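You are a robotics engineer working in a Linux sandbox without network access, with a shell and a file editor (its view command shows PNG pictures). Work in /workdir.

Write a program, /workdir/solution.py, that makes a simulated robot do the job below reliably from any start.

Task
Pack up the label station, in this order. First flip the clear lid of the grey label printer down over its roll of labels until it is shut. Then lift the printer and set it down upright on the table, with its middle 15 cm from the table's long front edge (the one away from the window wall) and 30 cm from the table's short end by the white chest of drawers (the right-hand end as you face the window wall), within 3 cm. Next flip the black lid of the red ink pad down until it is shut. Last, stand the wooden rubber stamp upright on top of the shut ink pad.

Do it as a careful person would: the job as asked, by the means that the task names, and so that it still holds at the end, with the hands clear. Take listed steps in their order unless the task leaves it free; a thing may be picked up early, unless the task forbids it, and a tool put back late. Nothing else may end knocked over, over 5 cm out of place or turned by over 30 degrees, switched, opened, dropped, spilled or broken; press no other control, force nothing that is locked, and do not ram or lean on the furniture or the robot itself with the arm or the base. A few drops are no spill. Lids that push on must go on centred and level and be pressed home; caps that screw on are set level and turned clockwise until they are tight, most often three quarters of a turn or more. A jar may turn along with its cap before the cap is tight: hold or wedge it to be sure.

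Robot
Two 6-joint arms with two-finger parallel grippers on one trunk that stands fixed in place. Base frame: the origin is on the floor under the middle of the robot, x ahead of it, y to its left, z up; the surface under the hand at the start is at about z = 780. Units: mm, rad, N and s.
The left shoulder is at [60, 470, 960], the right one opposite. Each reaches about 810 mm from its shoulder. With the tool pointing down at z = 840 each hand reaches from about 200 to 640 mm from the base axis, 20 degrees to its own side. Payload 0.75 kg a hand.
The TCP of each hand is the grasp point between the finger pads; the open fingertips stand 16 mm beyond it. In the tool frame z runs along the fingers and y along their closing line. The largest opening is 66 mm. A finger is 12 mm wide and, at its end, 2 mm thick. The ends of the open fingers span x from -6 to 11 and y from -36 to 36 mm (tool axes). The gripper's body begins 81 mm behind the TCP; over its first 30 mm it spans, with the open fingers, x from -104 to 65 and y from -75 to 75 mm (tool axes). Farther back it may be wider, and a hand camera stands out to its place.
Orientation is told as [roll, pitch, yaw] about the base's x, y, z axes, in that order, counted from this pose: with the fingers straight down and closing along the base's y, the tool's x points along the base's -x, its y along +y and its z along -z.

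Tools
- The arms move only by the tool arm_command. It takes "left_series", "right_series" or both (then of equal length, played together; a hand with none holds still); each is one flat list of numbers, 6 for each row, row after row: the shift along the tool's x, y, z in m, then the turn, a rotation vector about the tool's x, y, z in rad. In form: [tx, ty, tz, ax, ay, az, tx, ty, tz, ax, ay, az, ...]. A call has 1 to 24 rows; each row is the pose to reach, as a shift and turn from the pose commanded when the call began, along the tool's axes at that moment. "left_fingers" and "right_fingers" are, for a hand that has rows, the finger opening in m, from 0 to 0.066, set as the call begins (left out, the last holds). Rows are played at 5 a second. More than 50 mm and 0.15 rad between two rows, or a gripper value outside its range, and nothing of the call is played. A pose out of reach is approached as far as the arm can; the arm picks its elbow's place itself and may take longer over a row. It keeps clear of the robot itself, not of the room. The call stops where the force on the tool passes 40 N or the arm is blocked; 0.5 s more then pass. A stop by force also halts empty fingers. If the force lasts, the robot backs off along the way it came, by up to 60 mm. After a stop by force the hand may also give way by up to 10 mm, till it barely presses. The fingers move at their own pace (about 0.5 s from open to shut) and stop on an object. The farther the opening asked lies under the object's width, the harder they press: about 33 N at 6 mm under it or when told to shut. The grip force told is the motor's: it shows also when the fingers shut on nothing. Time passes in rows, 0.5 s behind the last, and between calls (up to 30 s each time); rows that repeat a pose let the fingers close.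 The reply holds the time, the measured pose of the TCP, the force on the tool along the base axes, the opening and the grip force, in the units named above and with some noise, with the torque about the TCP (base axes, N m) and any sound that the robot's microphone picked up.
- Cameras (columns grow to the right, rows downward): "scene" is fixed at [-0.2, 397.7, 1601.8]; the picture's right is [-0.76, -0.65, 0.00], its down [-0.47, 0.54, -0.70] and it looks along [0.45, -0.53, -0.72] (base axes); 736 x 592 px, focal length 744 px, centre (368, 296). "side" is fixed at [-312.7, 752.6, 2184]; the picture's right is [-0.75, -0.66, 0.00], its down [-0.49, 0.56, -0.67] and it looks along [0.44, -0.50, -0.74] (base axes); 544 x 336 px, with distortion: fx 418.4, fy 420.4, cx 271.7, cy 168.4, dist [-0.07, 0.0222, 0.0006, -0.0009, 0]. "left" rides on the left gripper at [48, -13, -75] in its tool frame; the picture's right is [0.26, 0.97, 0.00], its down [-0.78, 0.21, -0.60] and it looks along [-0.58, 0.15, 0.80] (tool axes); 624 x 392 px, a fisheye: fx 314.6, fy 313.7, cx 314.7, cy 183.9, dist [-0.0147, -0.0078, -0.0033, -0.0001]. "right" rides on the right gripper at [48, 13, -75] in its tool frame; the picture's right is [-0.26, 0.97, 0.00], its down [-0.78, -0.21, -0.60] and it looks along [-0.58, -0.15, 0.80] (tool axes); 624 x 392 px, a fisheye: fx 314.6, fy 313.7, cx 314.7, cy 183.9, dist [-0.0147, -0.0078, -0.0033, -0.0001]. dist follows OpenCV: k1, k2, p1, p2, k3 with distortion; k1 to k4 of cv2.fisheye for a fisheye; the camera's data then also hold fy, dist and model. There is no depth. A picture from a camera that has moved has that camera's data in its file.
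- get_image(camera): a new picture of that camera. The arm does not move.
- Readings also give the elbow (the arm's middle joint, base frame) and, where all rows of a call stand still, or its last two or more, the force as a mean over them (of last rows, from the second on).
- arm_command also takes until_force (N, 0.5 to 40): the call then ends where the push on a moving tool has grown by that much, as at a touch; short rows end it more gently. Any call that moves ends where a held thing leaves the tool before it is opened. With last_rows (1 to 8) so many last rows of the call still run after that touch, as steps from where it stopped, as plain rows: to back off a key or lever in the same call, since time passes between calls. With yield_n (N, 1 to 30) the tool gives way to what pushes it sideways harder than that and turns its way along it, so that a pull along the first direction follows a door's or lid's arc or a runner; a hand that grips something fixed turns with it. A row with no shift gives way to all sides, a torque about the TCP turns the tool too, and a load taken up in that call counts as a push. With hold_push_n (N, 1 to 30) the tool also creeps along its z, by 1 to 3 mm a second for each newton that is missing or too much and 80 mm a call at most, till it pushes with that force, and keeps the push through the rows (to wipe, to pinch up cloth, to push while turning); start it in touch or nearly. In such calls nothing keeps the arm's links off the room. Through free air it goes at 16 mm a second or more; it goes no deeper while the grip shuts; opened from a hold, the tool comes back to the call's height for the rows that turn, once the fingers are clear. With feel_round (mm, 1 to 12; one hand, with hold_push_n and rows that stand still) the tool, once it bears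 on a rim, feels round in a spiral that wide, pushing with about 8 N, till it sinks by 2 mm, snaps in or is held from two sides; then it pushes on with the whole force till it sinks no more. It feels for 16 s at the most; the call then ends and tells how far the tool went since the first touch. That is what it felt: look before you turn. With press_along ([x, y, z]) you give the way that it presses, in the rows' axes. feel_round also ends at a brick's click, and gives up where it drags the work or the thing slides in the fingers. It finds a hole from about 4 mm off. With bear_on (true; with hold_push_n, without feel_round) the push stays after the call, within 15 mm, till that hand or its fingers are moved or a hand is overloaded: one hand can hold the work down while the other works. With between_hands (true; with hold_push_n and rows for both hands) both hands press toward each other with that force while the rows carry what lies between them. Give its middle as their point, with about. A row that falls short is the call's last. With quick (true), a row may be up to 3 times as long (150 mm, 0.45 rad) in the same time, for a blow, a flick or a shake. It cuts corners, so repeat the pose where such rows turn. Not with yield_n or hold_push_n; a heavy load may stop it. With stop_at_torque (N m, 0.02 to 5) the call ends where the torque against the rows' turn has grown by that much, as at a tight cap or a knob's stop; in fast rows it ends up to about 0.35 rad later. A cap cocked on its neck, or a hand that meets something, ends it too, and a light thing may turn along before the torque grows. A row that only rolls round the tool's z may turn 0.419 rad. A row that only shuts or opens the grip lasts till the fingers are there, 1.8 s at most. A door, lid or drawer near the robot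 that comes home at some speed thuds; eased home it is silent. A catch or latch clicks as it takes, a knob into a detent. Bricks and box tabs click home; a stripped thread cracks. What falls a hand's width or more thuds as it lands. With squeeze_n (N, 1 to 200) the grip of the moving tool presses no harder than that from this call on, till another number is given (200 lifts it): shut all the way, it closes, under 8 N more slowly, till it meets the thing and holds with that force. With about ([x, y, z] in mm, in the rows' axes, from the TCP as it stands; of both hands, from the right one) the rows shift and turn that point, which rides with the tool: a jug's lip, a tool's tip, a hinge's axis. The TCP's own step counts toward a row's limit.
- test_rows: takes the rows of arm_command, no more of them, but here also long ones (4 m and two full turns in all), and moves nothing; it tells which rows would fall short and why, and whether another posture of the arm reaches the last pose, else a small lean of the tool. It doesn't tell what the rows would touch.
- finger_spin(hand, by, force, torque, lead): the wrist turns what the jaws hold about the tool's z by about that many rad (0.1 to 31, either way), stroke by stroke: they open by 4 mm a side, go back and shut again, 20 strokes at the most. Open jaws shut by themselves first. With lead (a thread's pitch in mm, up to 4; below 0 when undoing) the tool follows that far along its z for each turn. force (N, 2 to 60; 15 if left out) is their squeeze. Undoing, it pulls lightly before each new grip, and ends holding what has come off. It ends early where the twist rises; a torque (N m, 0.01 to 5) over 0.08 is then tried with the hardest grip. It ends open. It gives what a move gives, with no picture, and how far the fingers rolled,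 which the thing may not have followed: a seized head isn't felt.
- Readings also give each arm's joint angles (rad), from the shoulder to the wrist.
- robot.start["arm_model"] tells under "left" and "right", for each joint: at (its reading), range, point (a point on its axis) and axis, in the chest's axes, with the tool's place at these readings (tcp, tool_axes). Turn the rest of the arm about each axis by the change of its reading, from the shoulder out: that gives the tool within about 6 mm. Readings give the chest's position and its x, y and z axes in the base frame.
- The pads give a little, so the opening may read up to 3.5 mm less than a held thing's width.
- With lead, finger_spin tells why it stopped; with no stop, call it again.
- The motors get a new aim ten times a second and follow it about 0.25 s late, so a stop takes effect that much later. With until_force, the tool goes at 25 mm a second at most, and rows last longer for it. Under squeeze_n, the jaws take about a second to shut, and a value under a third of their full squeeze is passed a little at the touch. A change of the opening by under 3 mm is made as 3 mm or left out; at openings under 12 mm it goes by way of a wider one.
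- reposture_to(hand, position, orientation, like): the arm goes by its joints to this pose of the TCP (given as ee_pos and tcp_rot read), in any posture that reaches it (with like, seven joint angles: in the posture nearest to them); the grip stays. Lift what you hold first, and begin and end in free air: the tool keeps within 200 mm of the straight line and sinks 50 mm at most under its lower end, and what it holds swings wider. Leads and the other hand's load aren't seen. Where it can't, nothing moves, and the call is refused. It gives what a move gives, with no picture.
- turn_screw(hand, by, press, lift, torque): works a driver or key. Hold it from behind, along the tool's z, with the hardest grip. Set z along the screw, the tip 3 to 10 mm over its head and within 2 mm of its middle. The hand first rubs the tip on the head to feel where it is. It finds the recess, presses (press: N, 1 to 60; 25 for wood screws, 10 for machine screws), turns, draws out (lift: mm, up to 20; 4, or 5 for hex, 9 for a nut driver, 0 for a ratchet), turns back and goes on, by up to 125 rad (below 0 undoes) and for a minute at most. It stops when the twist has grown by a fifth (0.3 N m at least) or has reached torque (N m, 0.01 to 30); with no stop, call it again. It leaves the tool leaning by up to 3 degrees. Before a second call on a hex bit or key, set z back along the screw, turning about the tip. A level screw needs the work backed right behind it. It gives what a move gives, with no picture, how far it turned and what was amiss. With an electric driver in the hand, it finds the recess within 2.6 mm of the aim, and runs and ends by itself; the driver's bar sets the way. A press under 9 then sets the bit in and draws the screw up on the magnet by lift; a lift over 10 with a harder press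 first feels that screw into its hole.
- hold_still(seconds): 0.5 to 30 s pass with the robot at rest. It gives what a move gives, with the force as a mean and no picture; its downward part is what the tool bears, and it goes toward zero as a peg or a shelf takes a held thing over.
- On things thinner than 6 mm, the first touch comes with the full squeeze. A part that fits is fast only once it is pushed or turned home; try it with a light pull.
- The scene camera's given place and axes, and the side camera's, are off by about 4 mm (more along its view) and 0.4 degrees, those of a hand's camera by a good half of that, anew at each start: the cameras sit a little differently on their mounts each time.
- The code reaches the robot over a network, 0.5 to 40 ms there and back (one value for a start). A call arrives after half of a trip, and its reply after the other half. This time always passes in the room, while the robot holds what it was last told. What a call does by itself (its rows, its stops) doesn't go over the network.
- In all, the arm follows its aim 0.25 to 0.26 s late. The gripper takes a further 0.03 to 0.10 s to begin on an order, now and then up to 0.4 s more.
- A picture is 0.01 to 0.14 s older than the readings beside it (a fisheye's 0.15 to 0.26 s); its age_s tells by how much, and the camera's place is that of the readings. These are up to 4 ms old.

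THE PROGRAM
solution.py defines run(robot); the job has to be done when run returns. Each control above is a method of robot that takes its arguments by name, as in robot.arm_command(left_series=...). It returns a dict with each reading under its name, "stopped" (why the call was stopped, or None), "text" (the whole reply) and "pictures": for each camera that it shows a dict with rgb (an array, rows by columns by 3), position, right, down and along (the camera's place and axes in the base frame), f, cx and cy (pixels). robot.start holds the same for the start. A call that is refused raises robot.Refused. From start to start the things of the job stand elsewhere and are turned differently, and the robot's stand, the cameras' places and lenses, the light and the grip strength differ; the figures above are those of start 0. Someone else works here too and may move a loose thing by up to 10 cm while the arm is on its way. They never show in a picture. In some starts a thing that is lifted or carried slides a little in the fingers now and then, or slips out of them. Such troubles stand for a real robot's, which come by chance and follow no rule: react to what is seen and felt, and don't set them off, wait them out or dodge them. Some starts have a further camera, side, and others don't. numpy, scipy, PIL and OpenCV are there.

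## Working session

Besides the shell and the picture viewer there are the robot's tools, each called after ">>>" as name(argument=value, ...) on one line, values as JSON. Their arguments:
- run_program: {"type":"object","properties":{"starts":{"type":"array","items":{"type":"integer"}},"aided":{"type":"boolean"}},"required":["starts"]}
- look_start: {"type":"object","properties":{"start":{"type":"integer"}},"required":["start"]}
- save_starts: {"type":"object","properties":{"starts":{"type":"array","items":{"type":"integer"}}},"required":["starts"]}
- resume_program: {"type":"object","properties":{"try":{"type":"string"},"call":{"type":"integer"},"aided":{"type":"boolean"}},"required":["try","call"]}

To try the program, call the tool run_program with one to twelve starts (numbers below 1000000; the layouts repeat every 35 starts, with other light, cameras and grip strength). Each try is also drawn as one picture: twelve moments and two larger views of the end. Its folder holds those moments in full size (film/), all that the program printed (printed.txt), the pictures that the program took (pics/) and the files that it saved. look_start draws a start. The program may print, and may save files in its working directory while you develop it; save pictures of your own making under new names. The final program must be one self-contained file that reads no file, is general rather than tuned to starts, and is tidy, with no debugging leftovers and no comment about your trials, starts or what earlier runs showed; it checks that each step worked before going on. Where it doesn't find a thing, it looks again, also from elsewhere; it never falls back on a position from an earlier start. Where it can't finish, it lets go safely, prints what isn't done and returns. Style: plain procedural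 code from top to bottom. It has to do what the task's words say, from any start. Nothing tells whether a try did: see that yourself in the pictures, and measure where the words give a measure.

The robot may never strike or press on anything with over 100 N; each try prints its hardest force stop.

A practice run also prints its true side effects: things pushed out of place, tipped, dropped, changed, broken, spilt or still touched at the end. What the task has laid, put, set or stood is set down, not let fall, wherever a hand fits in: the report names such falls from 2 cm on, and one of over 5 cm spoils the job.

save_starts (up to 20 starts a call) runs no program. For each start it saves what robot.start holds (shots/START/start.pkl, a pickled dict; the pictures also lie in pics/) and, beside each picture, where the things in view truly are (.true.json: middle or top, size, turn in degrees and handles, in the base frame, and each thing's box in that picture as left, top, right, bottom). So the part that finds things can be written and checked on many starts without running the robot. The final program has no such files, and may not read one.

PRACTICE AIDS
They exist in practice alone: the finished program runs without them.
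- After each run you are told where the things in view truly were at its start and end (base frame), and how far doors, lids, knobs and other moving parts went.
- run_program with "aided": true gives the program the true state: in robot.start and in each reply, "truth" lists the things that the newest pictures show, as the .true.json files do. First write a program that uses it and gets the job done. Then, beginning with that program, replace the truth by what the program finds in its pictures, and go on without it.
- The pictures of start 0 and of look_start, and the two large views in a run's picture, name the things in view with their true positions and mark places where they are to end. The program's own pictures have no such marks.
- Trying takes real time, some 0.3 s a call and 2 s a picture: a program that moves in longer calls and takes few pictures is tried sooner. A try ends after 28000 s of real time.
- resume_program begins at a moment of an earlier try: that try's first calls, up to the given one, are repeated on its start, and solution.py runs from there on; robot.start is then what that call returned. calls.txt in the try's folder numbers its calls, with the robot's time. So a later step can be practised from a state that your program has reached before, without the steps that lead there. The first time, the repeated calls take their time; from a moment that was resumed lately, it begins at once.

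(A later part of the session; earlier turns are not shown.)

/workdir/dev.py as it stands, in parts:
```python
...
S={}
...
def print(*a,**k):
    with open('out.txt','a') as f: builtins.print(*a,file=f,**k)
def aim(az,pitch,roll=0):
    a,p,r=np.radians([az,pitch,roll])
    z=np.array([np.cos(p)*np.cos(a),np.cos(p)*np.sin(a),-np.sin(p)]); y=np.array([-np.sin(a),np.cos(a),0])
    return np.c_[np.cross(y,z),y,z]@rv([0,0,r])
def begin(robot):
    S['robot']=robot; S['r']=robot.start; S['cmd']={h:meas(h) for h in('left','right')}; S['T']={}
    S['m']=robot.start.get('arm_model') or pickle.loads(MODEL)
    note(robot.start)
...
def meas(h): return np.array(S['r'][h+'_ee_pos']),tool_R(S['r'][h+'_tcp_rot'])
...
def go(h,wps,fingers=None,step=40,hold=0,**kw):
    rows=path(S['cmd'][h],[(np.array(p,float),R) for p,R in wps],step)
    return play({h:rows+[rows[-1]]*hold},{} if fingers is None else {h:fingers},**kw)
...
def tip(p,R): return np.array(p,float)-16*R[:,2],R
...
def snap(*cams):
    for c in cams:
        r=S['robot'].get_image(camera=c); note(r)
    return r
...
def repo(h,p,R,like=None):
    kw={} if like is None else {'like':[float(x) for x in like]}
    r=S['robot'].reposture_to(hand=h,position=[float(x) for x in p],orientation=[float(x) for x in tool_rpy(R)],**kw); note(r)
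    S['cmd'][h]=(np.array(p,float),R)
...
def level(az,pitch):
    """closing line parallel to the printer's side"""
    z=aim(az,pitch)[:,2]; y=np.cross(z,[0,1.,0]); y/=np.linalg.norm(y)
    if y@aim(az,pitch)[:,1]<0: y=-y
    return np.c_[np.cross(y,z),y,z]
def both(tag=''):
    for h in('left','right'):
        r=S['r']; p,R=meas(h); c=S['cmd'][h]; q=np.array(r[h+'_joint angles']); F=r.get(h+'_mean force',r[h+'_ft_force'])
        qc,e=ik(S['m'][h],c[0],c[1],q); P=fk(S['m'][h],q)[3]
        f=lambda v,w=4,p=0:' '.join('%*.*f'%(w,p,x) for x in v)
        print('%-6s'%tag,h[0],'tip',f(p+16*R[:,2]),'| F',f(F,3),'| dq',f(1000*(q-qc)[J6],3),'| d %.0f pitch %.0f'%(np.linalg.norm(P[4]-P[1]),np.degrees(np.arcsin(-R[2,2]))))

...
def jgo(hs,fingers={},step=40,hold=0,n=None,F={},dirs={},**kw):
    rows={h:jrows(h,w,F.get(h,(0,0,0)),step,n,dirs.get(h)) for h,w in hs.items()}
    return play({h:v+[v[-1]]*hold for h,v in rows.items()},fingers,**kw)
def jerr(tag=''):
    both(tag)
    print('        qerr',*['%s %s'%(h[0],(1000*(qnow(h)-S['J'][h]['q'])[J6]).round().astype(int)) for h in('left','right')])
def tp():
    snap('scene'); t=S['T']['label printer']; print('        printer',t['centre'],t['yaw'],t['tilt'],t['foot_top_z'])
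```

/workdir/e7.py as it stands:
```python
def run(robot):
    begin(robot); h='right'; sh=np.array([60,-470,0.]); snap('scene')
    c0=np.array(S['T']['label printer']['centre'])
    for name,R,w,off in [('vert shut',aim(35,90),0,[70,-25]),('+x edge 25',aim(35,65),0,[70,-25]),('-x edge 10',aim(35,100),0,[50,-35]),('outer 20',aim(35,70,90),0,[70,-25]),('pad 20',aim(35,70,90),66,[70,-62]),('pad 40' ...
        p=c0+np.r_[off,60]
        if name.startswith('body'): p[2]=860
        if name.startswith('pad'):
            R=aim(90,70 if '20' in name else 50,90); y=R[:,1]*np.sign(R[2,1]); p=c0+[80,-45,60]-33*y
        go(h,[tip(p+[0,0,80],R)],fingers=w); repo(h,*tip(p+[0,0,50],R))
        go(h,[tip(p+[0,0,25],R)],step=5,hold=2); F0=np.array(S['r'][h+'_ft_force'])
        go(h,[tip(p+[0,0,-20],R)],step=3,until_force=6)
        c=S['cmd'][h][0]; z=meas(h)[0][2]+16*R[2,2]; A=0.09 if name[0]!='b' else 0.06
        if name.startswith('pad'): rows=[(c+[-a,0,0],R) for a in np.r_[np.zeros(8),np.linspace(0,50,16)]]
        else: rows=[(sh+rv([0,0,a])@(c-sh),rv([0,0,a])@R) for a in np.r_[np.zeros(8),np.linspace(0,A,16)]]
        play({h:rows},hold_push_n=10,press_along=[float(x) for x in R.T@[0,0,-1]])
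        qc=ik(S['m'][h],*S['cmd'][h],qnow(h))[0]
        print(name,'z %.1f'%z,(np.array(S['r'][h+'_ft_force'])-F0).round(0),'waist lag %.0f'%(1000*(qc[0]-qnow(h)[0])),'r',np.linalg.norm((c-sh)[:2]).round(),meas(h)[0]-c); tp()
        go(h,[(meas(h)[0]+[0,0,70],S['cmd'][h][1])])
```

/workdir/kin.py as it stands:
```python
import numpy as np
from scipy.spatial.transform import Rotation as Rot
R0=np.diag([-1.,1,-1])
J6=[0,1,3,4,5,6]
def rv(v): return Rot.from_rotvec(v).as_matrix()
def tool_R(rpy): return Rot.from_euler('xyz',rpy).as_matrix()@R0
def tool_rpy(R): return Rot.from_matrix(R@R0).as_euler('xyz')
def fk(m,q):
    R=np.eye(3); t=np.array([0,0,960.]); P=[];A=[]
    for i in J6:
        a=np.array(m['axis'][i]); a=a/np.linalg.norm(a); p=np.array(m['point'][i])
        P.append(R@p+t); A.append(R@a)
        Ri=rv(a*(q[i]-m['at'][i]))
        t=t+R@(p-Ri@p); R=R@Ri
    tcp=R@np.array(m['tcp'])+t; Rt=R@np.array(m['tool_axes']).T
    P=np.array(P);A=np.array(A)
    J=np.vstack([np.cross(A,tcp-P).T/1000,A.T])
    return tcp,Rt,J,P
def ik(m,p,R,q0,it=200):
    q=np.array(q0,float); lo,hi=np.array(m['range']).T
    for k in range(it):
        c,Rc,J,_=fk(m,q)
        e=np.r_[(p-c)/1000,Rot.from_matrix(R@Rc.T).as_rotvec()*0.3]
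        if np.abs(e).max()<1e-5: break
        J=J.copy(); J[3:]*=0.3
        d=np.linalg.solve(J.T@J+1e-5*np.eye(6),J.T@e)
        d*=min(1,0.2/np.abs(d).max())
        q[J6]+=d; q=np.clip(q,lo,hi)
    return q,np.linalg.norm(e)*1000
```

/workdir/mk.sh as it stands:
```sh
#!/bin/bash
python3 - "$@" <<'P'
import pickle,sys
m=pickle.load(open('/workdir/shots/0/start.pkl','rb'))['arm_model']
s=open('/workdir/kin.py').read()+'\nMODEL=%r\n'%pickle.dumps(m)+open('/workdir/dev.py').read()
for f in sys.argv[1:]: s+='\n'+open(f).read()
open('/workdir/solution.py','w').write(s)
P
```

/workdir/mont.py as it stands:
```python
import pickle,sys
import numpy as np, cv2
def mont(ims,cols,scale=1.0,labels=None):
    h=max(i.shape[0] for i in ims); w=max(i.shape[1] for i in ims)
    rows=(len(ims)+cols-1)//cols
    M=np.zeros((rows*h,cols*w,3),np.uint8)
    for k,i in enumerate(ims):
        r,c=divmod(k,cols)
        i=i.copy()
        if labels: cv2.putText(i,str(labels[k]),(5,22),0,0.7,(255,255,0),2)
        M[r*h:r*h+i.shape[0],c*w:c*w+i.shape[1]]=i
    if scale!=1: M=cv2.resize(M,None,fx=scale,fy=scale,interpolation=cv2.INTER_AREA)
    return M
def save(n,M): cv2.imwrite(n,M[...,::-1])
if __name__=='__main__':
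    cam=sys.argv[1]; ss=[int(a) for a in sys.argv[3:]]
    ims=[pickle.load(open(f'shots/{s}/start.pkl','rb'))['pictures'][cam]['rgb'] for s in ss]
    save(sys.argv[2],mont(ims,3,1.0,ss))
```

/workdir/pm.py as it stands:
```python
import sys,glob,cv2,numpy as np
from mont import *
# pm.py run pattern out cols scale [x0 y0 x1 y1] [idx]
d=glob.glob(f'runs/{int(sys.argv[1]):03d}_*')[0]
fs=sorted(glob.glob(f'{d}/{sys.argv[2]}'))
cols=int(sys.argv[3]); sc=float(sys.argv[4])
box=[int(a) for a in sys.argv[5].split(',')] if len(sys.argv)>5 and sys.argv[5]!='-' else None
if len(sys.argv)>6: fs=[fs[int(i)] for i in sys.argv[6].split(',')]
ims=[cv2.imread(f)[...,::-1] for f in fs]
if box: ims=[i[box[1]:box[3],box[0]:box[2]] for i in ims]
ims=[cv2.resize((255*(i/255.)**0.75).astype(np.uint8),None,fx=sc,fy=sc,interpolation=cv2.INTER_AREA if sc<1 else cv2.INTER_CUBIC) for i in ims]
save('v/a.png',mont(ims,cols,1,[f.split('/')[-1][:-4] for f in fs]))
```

>>> resume_program(try="004_start23", call=28, aided=true)

```text
start 23: the program ran to its end; ended at 121 s after 50 calls; force stops 0; side effects: none; picture: runs/011_start23/film.png
truly, at the start (base frame, mm): printer lid middle [580.0, -172.0, 890.0], turned to 105.0 degrees (shut 0.0, open 105.0); label printer middle [432.0, -172.0, 820.0], turned -90.0 degrees; sorting table top [706.0, 208.0, 780.0], turned -90.0 degrees; ink pad lid middle [485.0, 78.0, 822.0], turned to 100.3 degrees (shut 0.0, open 178.0); rubber stamp middle [460.0, 239.0, 819.0], turned 94.0 degrees; ink pad middle [440.0, 59.0, 787.0], turned -67.0 degrees; print key middle [384.0, -212.0, 858.0], slid to -0.0 (shut 0.0, open 3.0); printer lid latch middle [419.0, -217.0, 864.0], slid to -0.0 (shut 0.0, open 6.0); printer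 power switch middle [383.0, -132.0, 859.0], turned to -12.0 degrees (shut -12.0, open 12.0); label roll middle [476.0, -172.0, 828.0], turned 0.0 degrees; parcel scale tare button middle [655.0, -151.0, 809.0], slid to -0.0 (shut 0.0, open 2.0); delivery card middle [630.0, -310.0, 780.0], turned -90.0 degrees; mailing bag middle [665.0, 191.0, 793.0], turned -164.0 degrees
truly, at the end (base frame, mm): printer lid middle [485.0, -170.0, 868.0], turned to -0.0 degrees (shut 0.0, open 105.0); label printer middle [430.0, -171.0, 820.0], turned -90.0 degrees; sorting table top [706.0, 208.0, 780.0], turned -90.0 degrees; ink pad lid middle [485.0, 78.0, 822.0], turned to 100.3 degrees (shut 0.0, open 178.0); rubber stamp middle [460.0, 239.0, 819.0], turned 94.0 degrees; ink pad middle [440.0, 59.0, 787.0], turned -67.0 degrees; print key middle [382.0, -211.0, 858.0], slid to -0.0 (shut 0.0, open 3.0); printer power switch middle [381.0, -131.0, 859.0], turned to -12.0 degrees (shut -12.0, open 12.0); printer lid latch middle [418.0, -216.0, 864.0], slid to -0.0 (shut 0.0, open 6.0); label roll middle [475.0, -171.0, 828.0], turned 0.0 degrees; parcel scale tare button middle [655.0, -151.0, 809.0], slid to -0.0 (shut 0.0, open 2.0); delivery card middle [630.0, -310.0, 780.0], turned -90.0 degrees; parcel scale middle [770.0, -70.0, 794.0], turned -90.0 degrees
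truly, parts that move: printer lid turns from 0 (shut) to 105 (open) degrees: 105 at the start, -0 to 105 on the way, -0 at the end; ink pad lid turns from 0 (shut) to 178 (open) degrees: 100.3 at the start, 100.3 to 100.3 on the way, 100.3 at the end; print key slides from 0 (shut) to 3 (open) mm: -0 at the start, -0 to -0 on the way, -0 at the end; printer lid latch slides from 0 (shut) to 6 (open) mm: -0 at the start, -0 to -0 on the way, -0 at the end; printer power switch turns from -12 (shut) to 12 (open) degrees: -12 at the start, -12 to -12 on the way, -12 at the end; parcel scale tare button slides from 0 (shut) to 2 (open) mm: -0 at the start, -0 to -0 on the way, -0 at the end
```

```bash
cd /workdir; grep -v "changed by as much" $(ls -d runs/* | tail -1)/out.txt
```

```text
vert shut z 877.6 [13. -2. 13.] waist lag 34 r 520.0 [-13.   21.7  -0.9]
        printer [432.0, -172.0, 820.0] -90.0 0 [780.0, 859.0]
+x edge 25 z 878.6 [  1. -14.   8.] waist lag 34 r 513.0 [-9.06 25.78 -0.1 ]
        printer [431.0, -171.0, 820.0] -90.0 0 [780.0, 859.0]
-x edge 10 z 879.5 [15. -2. 12.] waist lag 31 r 500.0 [-12.28  20.11  -1.46]
        printer [431.0, -171.0, 820.0] -90.0 0 [780.0, 859.0]
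outer 20 z 875.3 [ -2. -11.   7.] waist lag 40 r 514.0 [-7.42 23.54 -0.24]
        printer [431.0, -170.0, 820.0] -89.0 0 [780.0, 859.0]
pad 20 z 862.3 [22.  1.  9.] waist lag 23 r 501.0 [-32.5   -2.42  -0.35]
        printer [431.0, -171.0, 820.0] -89.0 0 [780.0, 859.0]
pad 40 z 852.7 [21.  1. 10.] waist lag 21 r 502.0 [-28.7   -1.74  -0.64]
        printer [430.0, -171.0, 820.0] -90.0 0 [780.0, 859.0]
body shut z 853.4 [ 5. -9.  9.] waist lag 30 r 413.0 [-3.8  7.9  0.2]
        printer [430.0, -171.0, 820.0] -90.0 0 [780.0, 859.0]
```

```bash
cd /workdir; cat > e5.py <<'E'
def run(robot):
    begin(robot); snap('scene')
    c=np.array(S['T']['label printer']['centre'])+[14,0,0]; c[2]=822
    RL=level(-80,30); RR=aim(90,20)
    repo('left',[330,200,1040],aim(-50,70)); repo('right',[400,-350,1000],aim(60,60))
    jgo({'left':[(c+[0,130,150],RL)],'right':[(c+[0,-120,110],RR),(c+[0,-80,0],RR)]},fingers={'left':0,'right':60},hold=3); jerr('near')
    for y in (-64,-54,-44,-34):
        jgo({'right':[(c+[0,y,0],RR)]},step=2,hold=1); jerr('push'); tp()
    c[:2]=np.array(S['T']['label printer']['centre'])[:2]+[14,0]
    jgo({'left':[(c+[0,100,150],RL),(c+[0,80,0],RL)],'right':[(c+[0,-80,0],RR)]},hold=3); jerr('near')
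    def at(z,N,W,**k):
        jgo({'left':[(c+[0,66,z],RL)],'right':[(c+[0,-63,z],RR)]},F={'left':(0,N,-W),'right':(0,-N,-W)},step=3,hold=2,n=6,**k); jerr('%d %d'%(z,N)); tp()
    at(0,0,0); at(0,5,0,dirs={'left':{1:-1,2:1}}); at(0,20,0,dirs={'left':{1:-1,2:1}})
    at(10,20,5); at(20,20,5); at(30,20,5)
E
./mk.sh e5.py
```

```text
(no output)
```

>>> resume_program(try="004_start23", call=28, aided=true)

```text
start 23: the program ran to its end; ended at 53 s after 25 calls; force stops 0; side effects: label printer is still touched; printer lid is still touched; picture: runs/012_start23/film.png
truly, at the start (base frame, mm): printer lid middle [580.0, -172.0, 890.0], turned to 105.0 degrees (shut 0.0, open 105.0); label printer middle [432.0, -172.0, 820.0], turned -90.0 degrees; sorting table top [706.0, 208.0, 780.0], turned -90.0 degrees; ink pad lid middle [485.0, 78.0, 822.0], turned to 100.3 degrees (shut 0.0, open 178.0); rubber stamp middle [460.0, 239.0, 819.0], turned 94.0 degrees; ink pad middle [440.0, 59.0, 787.0], turned -67.0 degrees; print key middle [384.0, -212.0, 858.0], slid to -0.0 (shut 0.0, open 3.0); printer lid latch middle [419.0, -217.0, 864.0], slid to -0.0 (shut 0.0, open 6.0); printer power switch middle [383.0, -132.0, 859.0], turned to -12.0 degrees (shut -12.0, open 12.0); label roll middle [476.0, -172.0, 828.0], turned 0.0 degrees; parcel scale tare button middle [655.0, -151.0, 809.0], slid to -0.0 (shut 0.0, open 2.0); delivery card middle [630.0, -310.0, 780.0], turned -90.0 degrees; mailing bag middle [665.0, 191.0, 793.0], turned -164.0 degrees
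truly, at the end (base frame, mm): printer lid middle [482.0, -152.0, 876.0], turned to 0.3 degrees (shut 0.0, open 105.0); label printer middle [430.0, -151.0, 825.0], turned -92.0 degrees; sorting table top [706.0, 208.0, 780.0], turned -90.0 degrees; ink pad lid middle [485.0, 78.0, 822.0], turned to 100.3 degrees (shut 0.0, open 178.0); rubber stamp middle [460.0, 239.0, 819.0], turned 94.0 degrees; ink pad middle [440.0, 59.0, 787.0], turned -67.0 degrees; printer lid latch middle [413.0, -195.0, 869.0], slid to -0.0 (shut 0.0, open 6.0); printer power switch middle [380.0, -109.0, 861.0], turned to -12.0 degrees (shut -12.0, open 12.0); print key middle [378.0, -189.0, 861.0], slid to -0.0 (shut 0.0, open 3.0); label roll middle [472.0, -153.0, 835.0], turned -4.0 degrees; delivery card middle [630.0, -310.0, 780.0], turned -90.0 degrees; parcel scale tare button middle [655.0, -151.0, 809.0], slid to -0.0 (shut 0.0, open 2.0); parcel scale middle [770.0, -70.0, 794.0], turned -90.0 degrees; mailing bag middle [665.0, 191.0, 793.0], turned -164.0 degrees
truly, parts that move: printer lid turns from 0 (shut) to 105 (open) degrees: 105 at the start, -0 to 105 on the way, 0.3 at the end; ink pad lid turns from 0 (shut) to 178 (open) degrees: 100.3 at the start, 100.3 to 100.3 on the way, 100.3 at the end; print key slides from 0 (shut) to 3 (open) mm: -0 at the start, -0 to -0 on the way, -0 at the end; printer lid latch slides from 0 (shut) to 6 (open) mm: -0 at the start, -0 to -0 on the way, -0 at the end; printer power switch turns from -12 (shut) to 12 (open) degrees: -12 at the start, -12 to -12 on the way, -12 at the end; parcel scale tare button slides from 0 (shut) to 2 (open) mm: -0 at the start, -0 to -0 on the way, -0 at the end
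```

```bash
cd /workdir; awk '!(/^push   l/)' $(ls -d runs/* | tail -1)/out.txt
```

```text
near   l tip  444  -43  973 | F -14  11   1 | dq   4   4  18   1  -6  -7 | d 496 pitch 30
near   r tip  446 -253  823 | F -12  -2   7 | dq  -3   1  10 -10   3   7 | d 392 pitch 20
        qerr l [  2  -5   5   3  -4 -10] r [-1 -2 -4 -9  1  5]
push   r tip  447 -236  822 | F  -6  -2   5 | dq  -3   5  10  -1   2  -3 | d 393 pitch 20
        qerr l [  2  -4   3   3  -2 -10] r [-1  2 -3  1 -1 -1]
        printer [432.0, -172.0, 820.0] -90.0 0 [780.0, 859.0]
push   r tip  449 -233  820 | F  -9  -9   5 | dq -17   5  12  -8  -2  -5 | d 394 pitch 20
        qerr l [  2  -4   3   3  -2 -10] r [-15   2  -1  -6  -4  -3]
        printer [432.0, -170.0, 820.0] -91.0 0 [780.0, 859.0]
push   r tip  449 -223  820 | F -12 -10   7 | dq -19   4  14  -8  -1 -10 | d 394 pitch 20
        qerr l [  2  -4   1   3  -2 -10] r [-17   1   1  -7  -4  -7]
        printer [432.0, -160.0, 820.0] -92.0 0 [780.0, 859.0]
push   r tip  449 -214  820 | F -12 -12   8 | dq -19   4  14 -10  -0  -8 | d 396 pitch 20
        qerr l [  1  -2   1   5  -2 -10] r [-17   1   0  -8  -3  -5]
        printer [432.0, -151.0, 820.0] -93.0 0 [780.0, 859.0]
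near   l tip  446  -70  823 | F -11  13   7 | dq  -3   7  16  -2   4   1 | d 503 pitch 30
near   r tip  445 -231  819 | F  12   3 -12 | dq   2  40  -4  -4  -8   4 | d 394 pitch 20
        qerr l [-1 -3  2  0  1 -2] r [ 0  4 -4 -6 -6  1]
0 0    l tip  448  -83  822 | F -14  17   7 | dq  -5   8  17   5   2 -11 | d 513 pitch 30
0 0    r tip  448 -214  822 | F -11  -3   5 | dq  -1  10   6  -5  -1  -2 | d 396 pitch 20
        qerr l [-3 -1  3  3 -1 -9] r [ 1  1 -7 -3 -3  1]
        printer [432.0, -151.0, 820.0] -93.0 0 [780.0, 859.0]
0 5    l tip  446  -83  821 | F   6  -0  -6 | dq -16  47   6 -17  -5   9 | d 513 pitch 30
0 5    r tip  448 -213  822 | F  -9  -6   5 | dq -14  10   7  -5  -6   5 | d 396 pitch 20
        qerr l [ -1  -1   3 -16  -3  11] r [ 1  1 -7 -1 -5  8]
        printer [432.0, -151.0, 820.0] -93.0 0 [780.0, 859.0]
0 20   l tip  446  -83  821 | F   2  19  -5 | dq -55  50  18 -26 -16  10 | d 513 pitch 30
0 20   r tip  449 -214  822 | F  -3 -22   2 | dq -52  11   8 -10 -18   3 | d 397 pitch 20
        qerr l [ -1  -3   3 -17  -1  12] r [ 1  1 -9  1 -5  6]
        printer [432.0, -151.0, 820.0] -92.0 0 [780.0, 859.0]
10 20  l tip  446  -83  828 | F  -0  23  -9 | dq -57  69  21 -26 -14   7 | d 513 pitch 30
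10 20  r tip  448 -213  834 | F  12 -21 -12 | dq -52  48  -3 -17 -18   5 | d 396 pitch 20
        qerr l [ -3   5  -1 -11   4  10] r [  1   3 -10  -1   7   8]
        printer [433.0, -151.0, 820.0] -92.0 0 [780.0, 859.0]
20 20  l tip  448  -84  840 | F   7  16 -10 | dq -58  68  19 -18 -11   0 | d 513 pitch 30
20 20  r tip  444 -214  839 | F  14 -20 -18 | dq -52  55  -1 -23 -20   8 | d 394 pitch 20
        qerr l [-4  5 -3 -3  6  3] r [ 1 10 -7 -7  7 11]
        printer [432.0, -151.0, 820.0] -92.0 0 [780.0, 859.0]
30 20  l tip  448  -84  849 | F  13   9 -13 | dq -58  71  17 -14 -10  -6 | d 513 pitch 30
30 20  r tip  443 -213  848 | F  15 -19 -19 | dq -50  56   2 -23 -22  10 | d 392 pitch 20
        qerr l [-4  8 -6  2  7 -4] r [ 3 12 -5 -6  5 13]
        printer [430.0, -151.0, 825.0] -92.0 4 [778.0, 871.0]
```

```bash
cd /workdir; python3 - <<'E'
s=open('e7.py').read()
a=s.index("[('vert shut'"); b=s.index("]:\n")
s=s[:a]+"[('-x edge 20',aim(-145,70,0),0,[45,-35]),('-x edge 20b',aim(35,70,180),0,[70,-25]),('-x edge 35',aim(35,55,180),0,[70,-25]),('+x edge 35',aim(35,55),0,[70,-25]),('outer 35',aim(35,55,90),0,[70,-25]),('outer 55',aim(35,35,90),0,[70,-25])"+s[b:]
s=s.replace("('-x edge 20',aim(-145,70,0),0,[45,-35]),","").replace("aim(35,70,180)","aim(35,70,170)").replace("aim(35,55,180)","aim(35,55,170)")
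s=s.replace("go(h,[tip(p+[0,0,80],R)],fingers=w); repo(h,*tip(p+[0,0,50],R))","go(h,[(meas(h)[0]+[0,0,1],S['cmd'][h][1])],fingers=w); repo(h,*tip(p+[0,0,130],R)); repo(h,*tip(p+[0,0,50],R))").replace("+[0,0,70]","+[0,0,120]")
open('e7.py','w').write(s)
E
./mk.sh e7.py
```

```text
(no output)
```

>>> resume_program(try="004_start23", call=28, aided=true)

```text
start 23: the program ran to its end; ended at 103 s after 41 calls; force stops 0; side effects: none; picture: runs/013_start23/film.png
truly, at the start (base frame, mm): printer lid middle [580.0, -172.0, 890.0], turned to 105.0 degrees (shut 0.0, open 105.0); label printer middle [432.0, -172.0, 820.0], turned -90.0 degrees; sorting table top [706.0, 208.0, 780.0], turned -90.0 degrees; ink pad lid middle [485.0, 78.0, 822.0], turned to 100.3 degrees (shut 0.0, open 178.0); rubber stamp middle [460.0, 239.0, 819.0], turned 94.0 degrees; ink pad middle [440.0, 59.0, 787.0], turned -67.0 degrees; print key middle [384.0, -212.0, 858.0], slid to -0.0 (shut 0.0, open 3.0); printer lid latch middle [419.0, -217.0, 864.0], slid to -0.0 (shut 0.0, open 6.0); printer power switch middle [383.0, -132.0, 859.0], turned to -12.0 degrees (shut -12.0, open 12.0); label roll middle [476.0, -172.0, 828.0], turned 0.0 degrees; parcel scale tare button middle [655.0, -151.0, 809.0], slid to -0.0 (shut 0.0, open 2.0); delivery card middle [630.0, -310.0, 780.0], turned -90.0 degrees; mailing bag middle [665.0, 191.0, 793.0], turned -164.0 degrees
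truly, at the end (base frame, mm): printer lid middle [485.0, -168.0, 868.0], turned to -0.0 degrees (shut 0.0, open 105.0); label printer middle [430.0, -169.0, 820.0], turned -88.0 degrees; sorting table top [706.0, 208.0, 780.0], turned -90.0 degrees; ink pad lid middle [485.0, 78.0, 822.0], turned to 100.3 degrees (shut 0.0, open 178.0); rubber stamp middle [460.0, 239.0, 819.0], turned 94.0 degrees; ink pad middle [440.0, 59.0, 787.0], turned -67.0 degrees; printer lid latch middle [418.0, -214.0, 864.0], slid to -0.0 (shut 0.0, open 6.0); label roll middle [475.0, -169.0, 828.0], turned 1.0 degrees; print key middle [383.0, -210.0, 858.0], slid to -0.0 (shut 0.0, open 3.0); printer power switch middle [380.0, -130.0, 859.0], turned to -12.0 degrees (shut -12.0, open 12.0); parcel scale tare button middle [655.0, -151.0, 809.0], slid to -0.0 (shut 0.0, open 2.0); delivery card middle [630.0, -310.0, 780.0], turned -90.0 degrees; parcel scale middle [770.0, -70.0, 794.0], turned -90.0 degrees; mailing bag middle [665.0, 191.0, 793.0], turned -164.0 degrees
truly, parts that move: printer lid turns from 0 (shut) to 105 (open) degrees: 105 at the start, -0 to 105 on the way, -0 at the end; ink pad lid turns from 0 (shut) to 178 (open) degrees: 100.3 at the start, 100.3 to 100.3 on the way, 100.3 at the end; print key slides from 0 (shut) to 3 (open) mm: -0 at the start, -0 to -0 on the way, -0 at the end; printer lid latch slides from 0 (shut) to 6 (open) mm: -0 at the start, -0 to -0 on the way, -0 at the end; printer power switch turns from -12 (shut) to 12 (open) degrees: -12 at the start, -12 to -12 on the way, -12 at the end; parcel scale tare button slides from 0 (shut) to 2 (open) mm: -0 at the start, -0 to -0 on the way, -0 at the end
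```

```bash
cd /workdir; grep -v "changed by as much" $(ls -d runs/* | tail -1)/out.txt; python3 pm.py 12 'pics/*scene.png' 2 1.6 100,250,480,520 8,11
```

```text
-x edge 20b z 876.1 [  0. -14.   7.] waist lag 35 r 514.0 [-11.22  23.24  -0.44]
        printer [432.0, -171.0, 820.0] -90.0 0 [780.0, 859.0]
-x edge 35 z 875.7 [ -2. -15.   3.] waist lag 32 r 510.0 [-6.78 27.76 -0.41]
        printer [431.0, -171.0, 820.0] -89.0 0 [780.0, 859.0]
+x edge 35 z 879.5 [  1. -12.   5.] waist lag 37 r 510.0 [-10.98  23.96  -0.11]
        printer [431.0, -170.0, 820.0] -89.0 0 [780.0, 859.0]
outer 35 z 874.6 [  3. -10.   7.] waist lag 33 r 510.0 [-11.18  27.06  -0.31]
        printer [430.0, -169.0, 820.0] -89.0 0 [780.0, 859.0]
outer 55 z 874.0 [  2. -18.  13.] waist lag 46 r 506.0 [-4.06 23.12 -1.08]
        printer [430.0, -169.0, 820.0] -88.0 0 [780.0, 859.0]
  >> ['right hand out of reach, approached as far as the arm can: row 4 (row 4: joint 6 at its end (1 is at the shoulder); short by 7.0 mm and 0.0 rad)']
```

View /workdir/v/a.png

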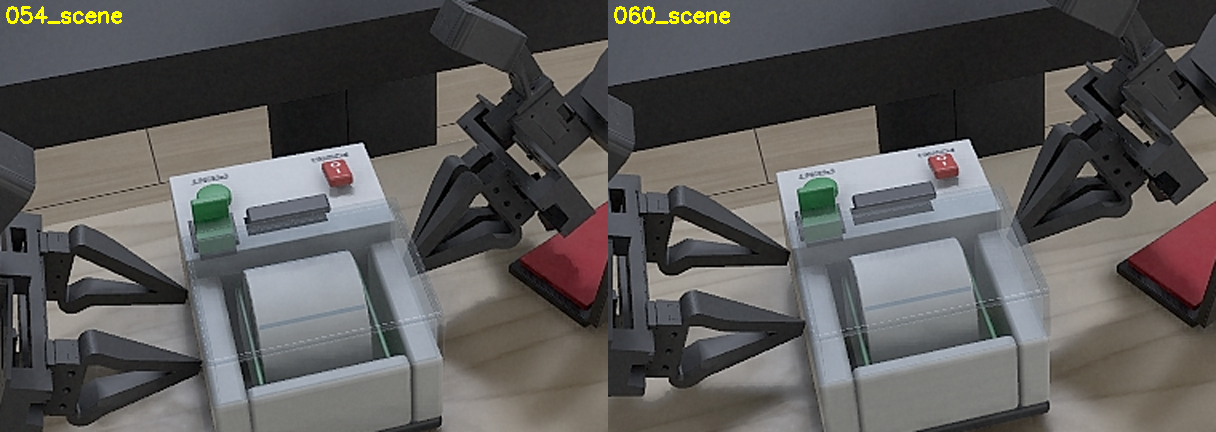

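```bash
cd /workdir; cat > e5.py <<'E'
def run(robot):
    begin(robot); snap('scene')
    repo('left',[330,200,1040],aim(-50,70)); repo('right',[400,-350,1000],aim(60,60))
    for name,RL,RR,wl,wr,z0 in [('flat',level(-85,14),aim(90,14),0,60,830),('outer',aim(-90,25,90),aim(90,25,-90),0,0,822),('pad',aim(-90,25,90),aim(90,25,-90),66,66,828)]:
        print('==',name)
        c=np.array(S['T']['label printer']['centre'])+[14,0,0]; c[2]=z0
        ol=RL[:,1]*np.sign(RL[2,1])*wl/2 if name=='pad' else 0; orr=RR[:,1]*np.sign(RR[2,1])*wr/2 if name=='pad' else 0
        jgo({'left':[(c+ol+[0,100,130],RL),(c+ol+[0,80,0],RL)],'right':[(c+orr+[0,-100,130],RR),(c+orr+[0,-80,0],RR)]},fingers={'left':wl,'right':wr},hold=3)
        def at(z,N,W,out=0,**k):
            jgo({'left':[(c+ol+[0,66+out,z],RL)],'right':[(c+orr+[0,-63-out,z],RR)]},F={'left':(0,N,-W),'right':(0,-N,-W)},step=3,hold=2,n=6,**k)
        at(0,0,0); at(0,5,0,dirs={'left':{1:-1,2:1}}); at(0,20,0,dirs={'left':{1:-1,2:1}}); both('hold')
        at(12,20,5); both('lift'); tp(); at(-2,20,0); at(0,0,0,12); tp()
        jgo({'left':[(c+ol+[0,100,130],RL)],'right':[(c+orr+[0,-100,130],RR)]})
E
./mk.sh e5.py
```

```text
(no output)
```

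>>> resume_program(try="004_start23", call=28, aided=true)

```text
start 23: the program ran to its end; ended at 96 s after 33 calls; force stops 3, the hardest at 40 N; side effects: none; picture: runs/014_start23/film.png
truly, at the start (base frame, mm): printer lid middle [580.0, -172.0, 890.0], turned to 105.0 degrees (shut 0.0, open 105.0); label printer middle [432.0, -172.0, 820.0], turned -90.0 degrees; sorting table top [706.0, 208.0, 780.0], turned -90.0 degrees; ink pad lid middle [485.0, 78.0, 822.0], turned to 100.3 degrees (shut 0.0, open 178.0); rubber stamp middle [460.0, 239.0, 819.0], turned 94.0 degrees; ink pad middle [440.0, 59.0, 787.0], turned -67.0 degrees; print key middle [384.0, -212.0, 858.0], slid to -0.0 (shut 0.0, open 3.0); printer lid latch middle [419.0, -217.0, 864.0], slid to -0.0 (shut 0.0, open 6.0); printer power switch middle [383.0, -132.0, 859.0], turned to -12.0 degrees (shut -12.0, open 12.0); label roll middle [476.0, -172.0, 828.0], turned 0.0 degrees; parcel scale tare button middle [655.0, -151.0, 809.0], slid to -0.0 (shut 0.0, open 2.0); delivery card middle [630.0, -310.0, 780.0], turned -90.0 degrees; mailing bag middle [665.0, 191.0, 793.0], turned -164.0 degrees
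truly, at the end (base frame, mm): printer lid middle [483.0, -173.0, 868.0], turned to 0.2 degrees (shut 0.0, open 105.0); label printer middle [428.0, -171.0, 820.0], turned -92.0 degrees; sorting table top [706.0, 208.0, 780.0], turned -90.0 degrees; ink pad lid middle [487.0, 63.0, 822.0], turned to 100.7 degrees (shut 0.0, open 178.0); rubber stamp middle [460.0, 239.0, 819.0], turned 94.0 degrees; ink pad middle [442.0, 44.0, 787.0], turned -67.0 degrees; printer lid latch middle [414.0, -216.0, 864.0], slid to -0.0 (shut 0.0, open 6.0); printer power switch middle [381.0, -130.0, 859.0], turned to -12.0 degrees (shut -12.0, open 12.0); print key middle [379.0, -210.0, 858.0], slid to -0.0 (shut 0.0, open 3.0); label roll middle [472.0, -173.0, 828.0], turned -2.0 degrees; delivery card middle [630.0, -310.0, 780.0], turned -90.0 degrees; parcel scale tare button middle [655.0, -151.0, 809.0], slid to -0.0 (shut 0.0, open 2.0); parcel scale middle [770.0, -70.0, 794.0], turned -90.0 degrees; mailing bag middle [665.0, 191.0, 793.0], turned -164.0 degrees
truly, parts that move: printer lid turns from 0 (shut) to 105 (open) degrees: 105 at the start, -0 to 105 on the way, 0.2 at the end; ink pad lid turns from 0 (shut) to 178 (open) degrees: 100.3 at the start, 100.3 to 100.7 on the way, 100.7 at the end; print key slides from 0 (shut) to 3 (open) mm: -0 at the start, -0 to -0 on the way, -0 at the end; printer lid latch slides from 0 (shut) to 6 (open) mm: -0 at the start, -0 to -0 on the way, -0 at the end; printer power switch turns from -12 (shut) to 12 (open) degrees: -12 at the start, -12 to -12 on the way, -12 at the end; parcel scale tare button slides from 0 (shut) to 2 (open) mm: -0 at the start, -0 to -0 on the way, -0 at the end
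```

```bash
cd /workdir; cat $(ls -d runs/* | tail -1)/out.txt
```

```text
== flat
hold   l tip  448 -105  833 | F   9  15  -6 | dq -56  45  16  -8 -15  -1 | d 525 pitch 14
hold   r tip  446 -235  829 | F  -6 -22   6 | dq -52   5   9 -14 -10  -0 | d 396 pitch 14
lift   l tip  447 -105  833 | F  20   3 -19 | dq -56  82  13 -10 -17  -2 | d 525 pitch 14
lift   r tip  443 -234  837 | F  10 -20 -19 | dq -48  55  -0 -23 -23 -10 | d 393 pitch 14
        printer [430.0, -173.0, 823.0] -91.0 3 [780.0, 866.0]
  >> ['stopped in row 4 (left hand): the force on the tool passed its limit at 40 N (the readings are from after the stop); the commanded pose is now the measured one']
        printer [429.0, -173.0, 820.0] -91.0 0 [780.0, 859.0]
== outer
ik short left 3.519258665036406
ik short left 29.01182686255713
ik short left 54.93833489791108
ik short left 82.1693866446483
ik short left 107.43783946612866
ik short left 130.06230354631765
ik short left 149.37633482759614
ik short right 6.218788890498512
ik short right 39.60972468069782
ik short right 73.27582327807293
ik short right 107.25875622242275
ik short right 141.60081843522326
ik short right 176.3448574073699
ik short right 211.53396370781712
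ik short right 238.48031722164066
ik short right 264.96636523631696
ik short right 290.53010340319327
ik short right 314.64294336441856
ik short left 26.577036338564564
ik short left 53.08049258863316
ik short left 79.50772667542907
ik short left 105.85594645227287
ik short left 132.12219520192804
ik short left 132.12219520192804
ik short right 34.708909182641285
ik short right 69.41324819072041
ik short right 104.11299566635743
ik short right 138.80813129740633
ik short right 173.4986357879361
ik short right 208.18449081038287
ik short right 242.86567893995726
ik short right 277.5421835721884
ik short right 312.2139888247625
ik short left 33.03054880048236
ik short left 66.06109760096452
ik short left 99.09164640144655
ik short left 132.12219520192826
ik short left 132.12219520192826
ik short left 132.12219520192826
ik short right 34.69044320275139
ik short right 69.38088640550276
ik short right 104.07132960825406
ik short right 138.7617728110054
ik short right 173.452216013757
ik short right 208.1426592165082
ik short right 242.83310241925972
ik short right 277.52354562201106
ik short right 312.2139888247625
ik short left 33.03054880048234
ik short left 66.06109760096393
ik short left 99.09164640144635
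ik short left 132.12219520192843
ik short left 132.12219520192843
ik short left 132.12219520192843
ik short right 34.69044320275098
ik short right 69.38088640550258
ik short right 104.07132960825415
ik short right 138.76177281100544
ik short right 173.45221601375692
ik short right 208.14265921650835
ik short right 242.83310241925986
ik short right 277.5235456220114
ik short right 312.2139888247626
hold   l tip  449 -107  843 | F   1  23  -4 | dq -58  20  12 -33  -7  12 | d 543 pitch 24
hold   r tip  450 -236  833 | F  -8 -23   3 | dq -55 -18   4 -18 -14   3 | d 390 pitch 25
ik short left 30.898791964171398
ik short left 61.76691187110894
ik short left 92.60480410430034
ik short left 123.41291509276698
ik short left 123.41291509276721
ik short left 123.41291509276701
ik short right 33.69753676570351
ik short right 67.39132337736862
ik short right 101.08139137014996
ik short right 134.7677722189916
ik short right 168.4504973290641
ik short right 202.1295980313478
ik short right 235.80510558339842
ik short right 269.4770511752229
ik short right 303.1454659401074
lift   l tip  447 -107  845 | F   2  21 -11 | dq -58  53  10 -38  -5  14 | d 543 pitch 25
lift   r tip  445 -235  842 | F  14 -19 -18 | dq -52  29   1 -24 -22   1 | d 387 pitch 25
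        printer [429.0, -174.0, 821.0] -90.0 1 [780.0, 861.0]
ik short left 26.758354789273756
ik short left 53.49047778604046
ik short left 80.19600199554972
ik short left 106.87456182106241
ik short left 133.52579275159283
ik short left 133.52579275159283
ik short right 39.233356070205794
ik short right 78.46078193184023
ik short right 117.68220219363894
ik short right 156.89754227013174
ik short right 196.10672839094616
ik short right 235.30968760208034
ik short right 274.506347759563
ik short right 313.6966375160541
  >> ['stopped in row 5 (left hand): the force on the tool passed its limit at 40 N (the readings are from after the stop); the commanded pose is now the measured one']
ik short left 29.526127795336414
ik short left 58.98992324058018
ik short left 88.3934388719007
ik short left 117.73861450418772
ik short left 147.0272857478394
ik short left 147.0272857478395
ik short right 34.893575265482724
ik short right 69.78502727445405
ik short right 104.67437140370743
ik short right 139.56162230399164
ik short right 174.44679393475207
ik short right 209.3298996139858
ik short right 244.21095208219776
ik short right 279.08996357919324
ik short right 313.96694593220377
        printer [431.0, -175.0, 820.0] -89.0 0 [780.0, 859.0]
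ik short left 18.11822208578158
ik short left 32.85639750271214
ik short left 44.89903960900605
ik short left 54.93833489791019
ik short right 24.433624177105482
ik short right 48.52220150098744
ik short right 72.3159154544678
ik short right 95.86477891653647
ik short right 119.21747128024259
ik short right 142.42021836929231
ik short right 165.51577522150316
ik short right 188.54255912369453
ik short right 211.53396370781704
== pad
ik short left 27.77223163347068
ik short left 54.06189944836509
ik short left 78.32131140887543
ik short left 99.82454097261912
ik short right 29.462359611549104
ik short right 58.89872101868373
ik short right 88.31110372787285
ik short right 117.7014144680986
ik short right 147.07144371269135
ik short right 176.4228626752081
ik short right 203.78613073359298
ik short right 231.0528624173403
ik short right 257.8558592548492
ik short right 283.71777283994146
ik short left 16.273449072076318
ik short left 32.46263941035949
ik short left 48.564371676565905
ik short left 64.57521644099737
ik short left 80.4914841044146
ik short left 80.49148410441472
ik short right 35.103976851125815
ik short right 70.20307290030668
ik short right 105.29725495494456
ik short right 140.38649060818116
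ik short right 175.47074821941771
ik short right 210.54999687050727
ik short right 245.62420629787684
ik short right 280.6933468012499
ik short left 26.830494701471654
ik short left 53.66098940294299
ik short left 80.49148410441481
ik short left 80.49148410441464
ik short left 80.49148410441481
ik short left 80.49148410441464
ik short right 35.08666835015589
ik short right 70.1733367003124
ik short right 105.26000505046862
ik short right 140.3466734006247
ik short right 175.43334175078093
ik short right 210.5200101009372
ik short right 245.60667845109342
ik short right 280.6933468012496
ik short left 26.830494701471697
ik short left 53.66098940294328
ik short left 80.49148410441441
ik short left 80.49148410441468
ik short left 80.49148410441468
ik short left 80.49148410441501
ik short right 35.08666835015614
ik short right 70.17333670031263
ik short right 105.26000505046878
ik short right 140.34667340062504
ik short right 175.4333417507815
ik short right 210.52001010093764
ik short right 245.6066784510937
ik short right 280.6933468012501
hold   l tip  450 -122  875 | F   9  14  -5 | dq -58  25  12 -27  -6  -6 | d 553 pitch 24
hold   r tip  451 -229  863 | F  -4 -29   3 | dq -64 -11   8 -30 -19  -2 | d 390 pitch 25
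ik short left 17.710405256615307
ik short left 35.394826208659055
ik short left 53.05380103681777
ik short left 70.68786788325215
ik short left 70.68786788325215
ik short left 70.68786788325215
ik short right 33.86773336685234
ik short right 67.73180073647801
ik short right 101.59225081597765
ik short right 135.4491320926395
ik short right 169.30249283061653
ik short right 203.1523810740244
ik short right 236.9988446562635
ik short right 270.84193121523685
lift   l tip  449 -120  875 | F   8  16 -14 | dq -58  55  15 -45  -5   0 | d 554 pitch 25
lift   r tip  447 -225  877 | F   7 -24 -13 | dq -56  33   8 -36 -21  -2 | d 391 pitch 25
        printer [428.0, -173.0, 821.0] -91.0 2 [780.0, 863.0]
ik short left 16.461799997562952
ik short left 32.90161536799474
ik short left 49.31900783671554
ik short left 65.71353917376567
ik short left 82.08477120877586
ik short left 82.08477120877593
ik short right 40.34851401794926
ik short right 80.69120434296666
ik short right 121.02795266113733
ik short right 161.35864123848282
ik short right 201.683152917128
ik short right 242.00137110085973
ik short right 282.3131797315999
  >> ['stopped in row 6 (left hand): the force on the tool passed its limit at 40 N (the readings are from after the stop); the commanded pose is now the measured one']
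ik short left 19.57865015078553
ik short left 39.085079910921905
ik short left 58.521857174257335
ik short left 77.89138663194288
ik short left 97.1959257094369
ik short left 97.19592570943713
ik short right 35.365049166793334
ik short right 70.7279214979546
ik short right 106.08863994843847
ik short right 141.44722639851346
ik short right 176.80370169816035
ik short right 212.15808573133472
ik short right 247.51039749870662
ik short right 282.860655217141
        printer [428.0, -171.0, 820.0] -92.0 0 [780.0, 859.0]
ik short left 3.556254668374688
ik short left 4.275895432554842
ik short left 2.903688464788313
ik short right 22.652692978390327
ik short right 45.00854840070326
ik short right 67.1374214841892
ik short right 89.10475727526136
ik short right 110.9698009251384
ik short right 132.78414485340807
ik short right 154.59066639389047
ik short right 176.4228626752081
```

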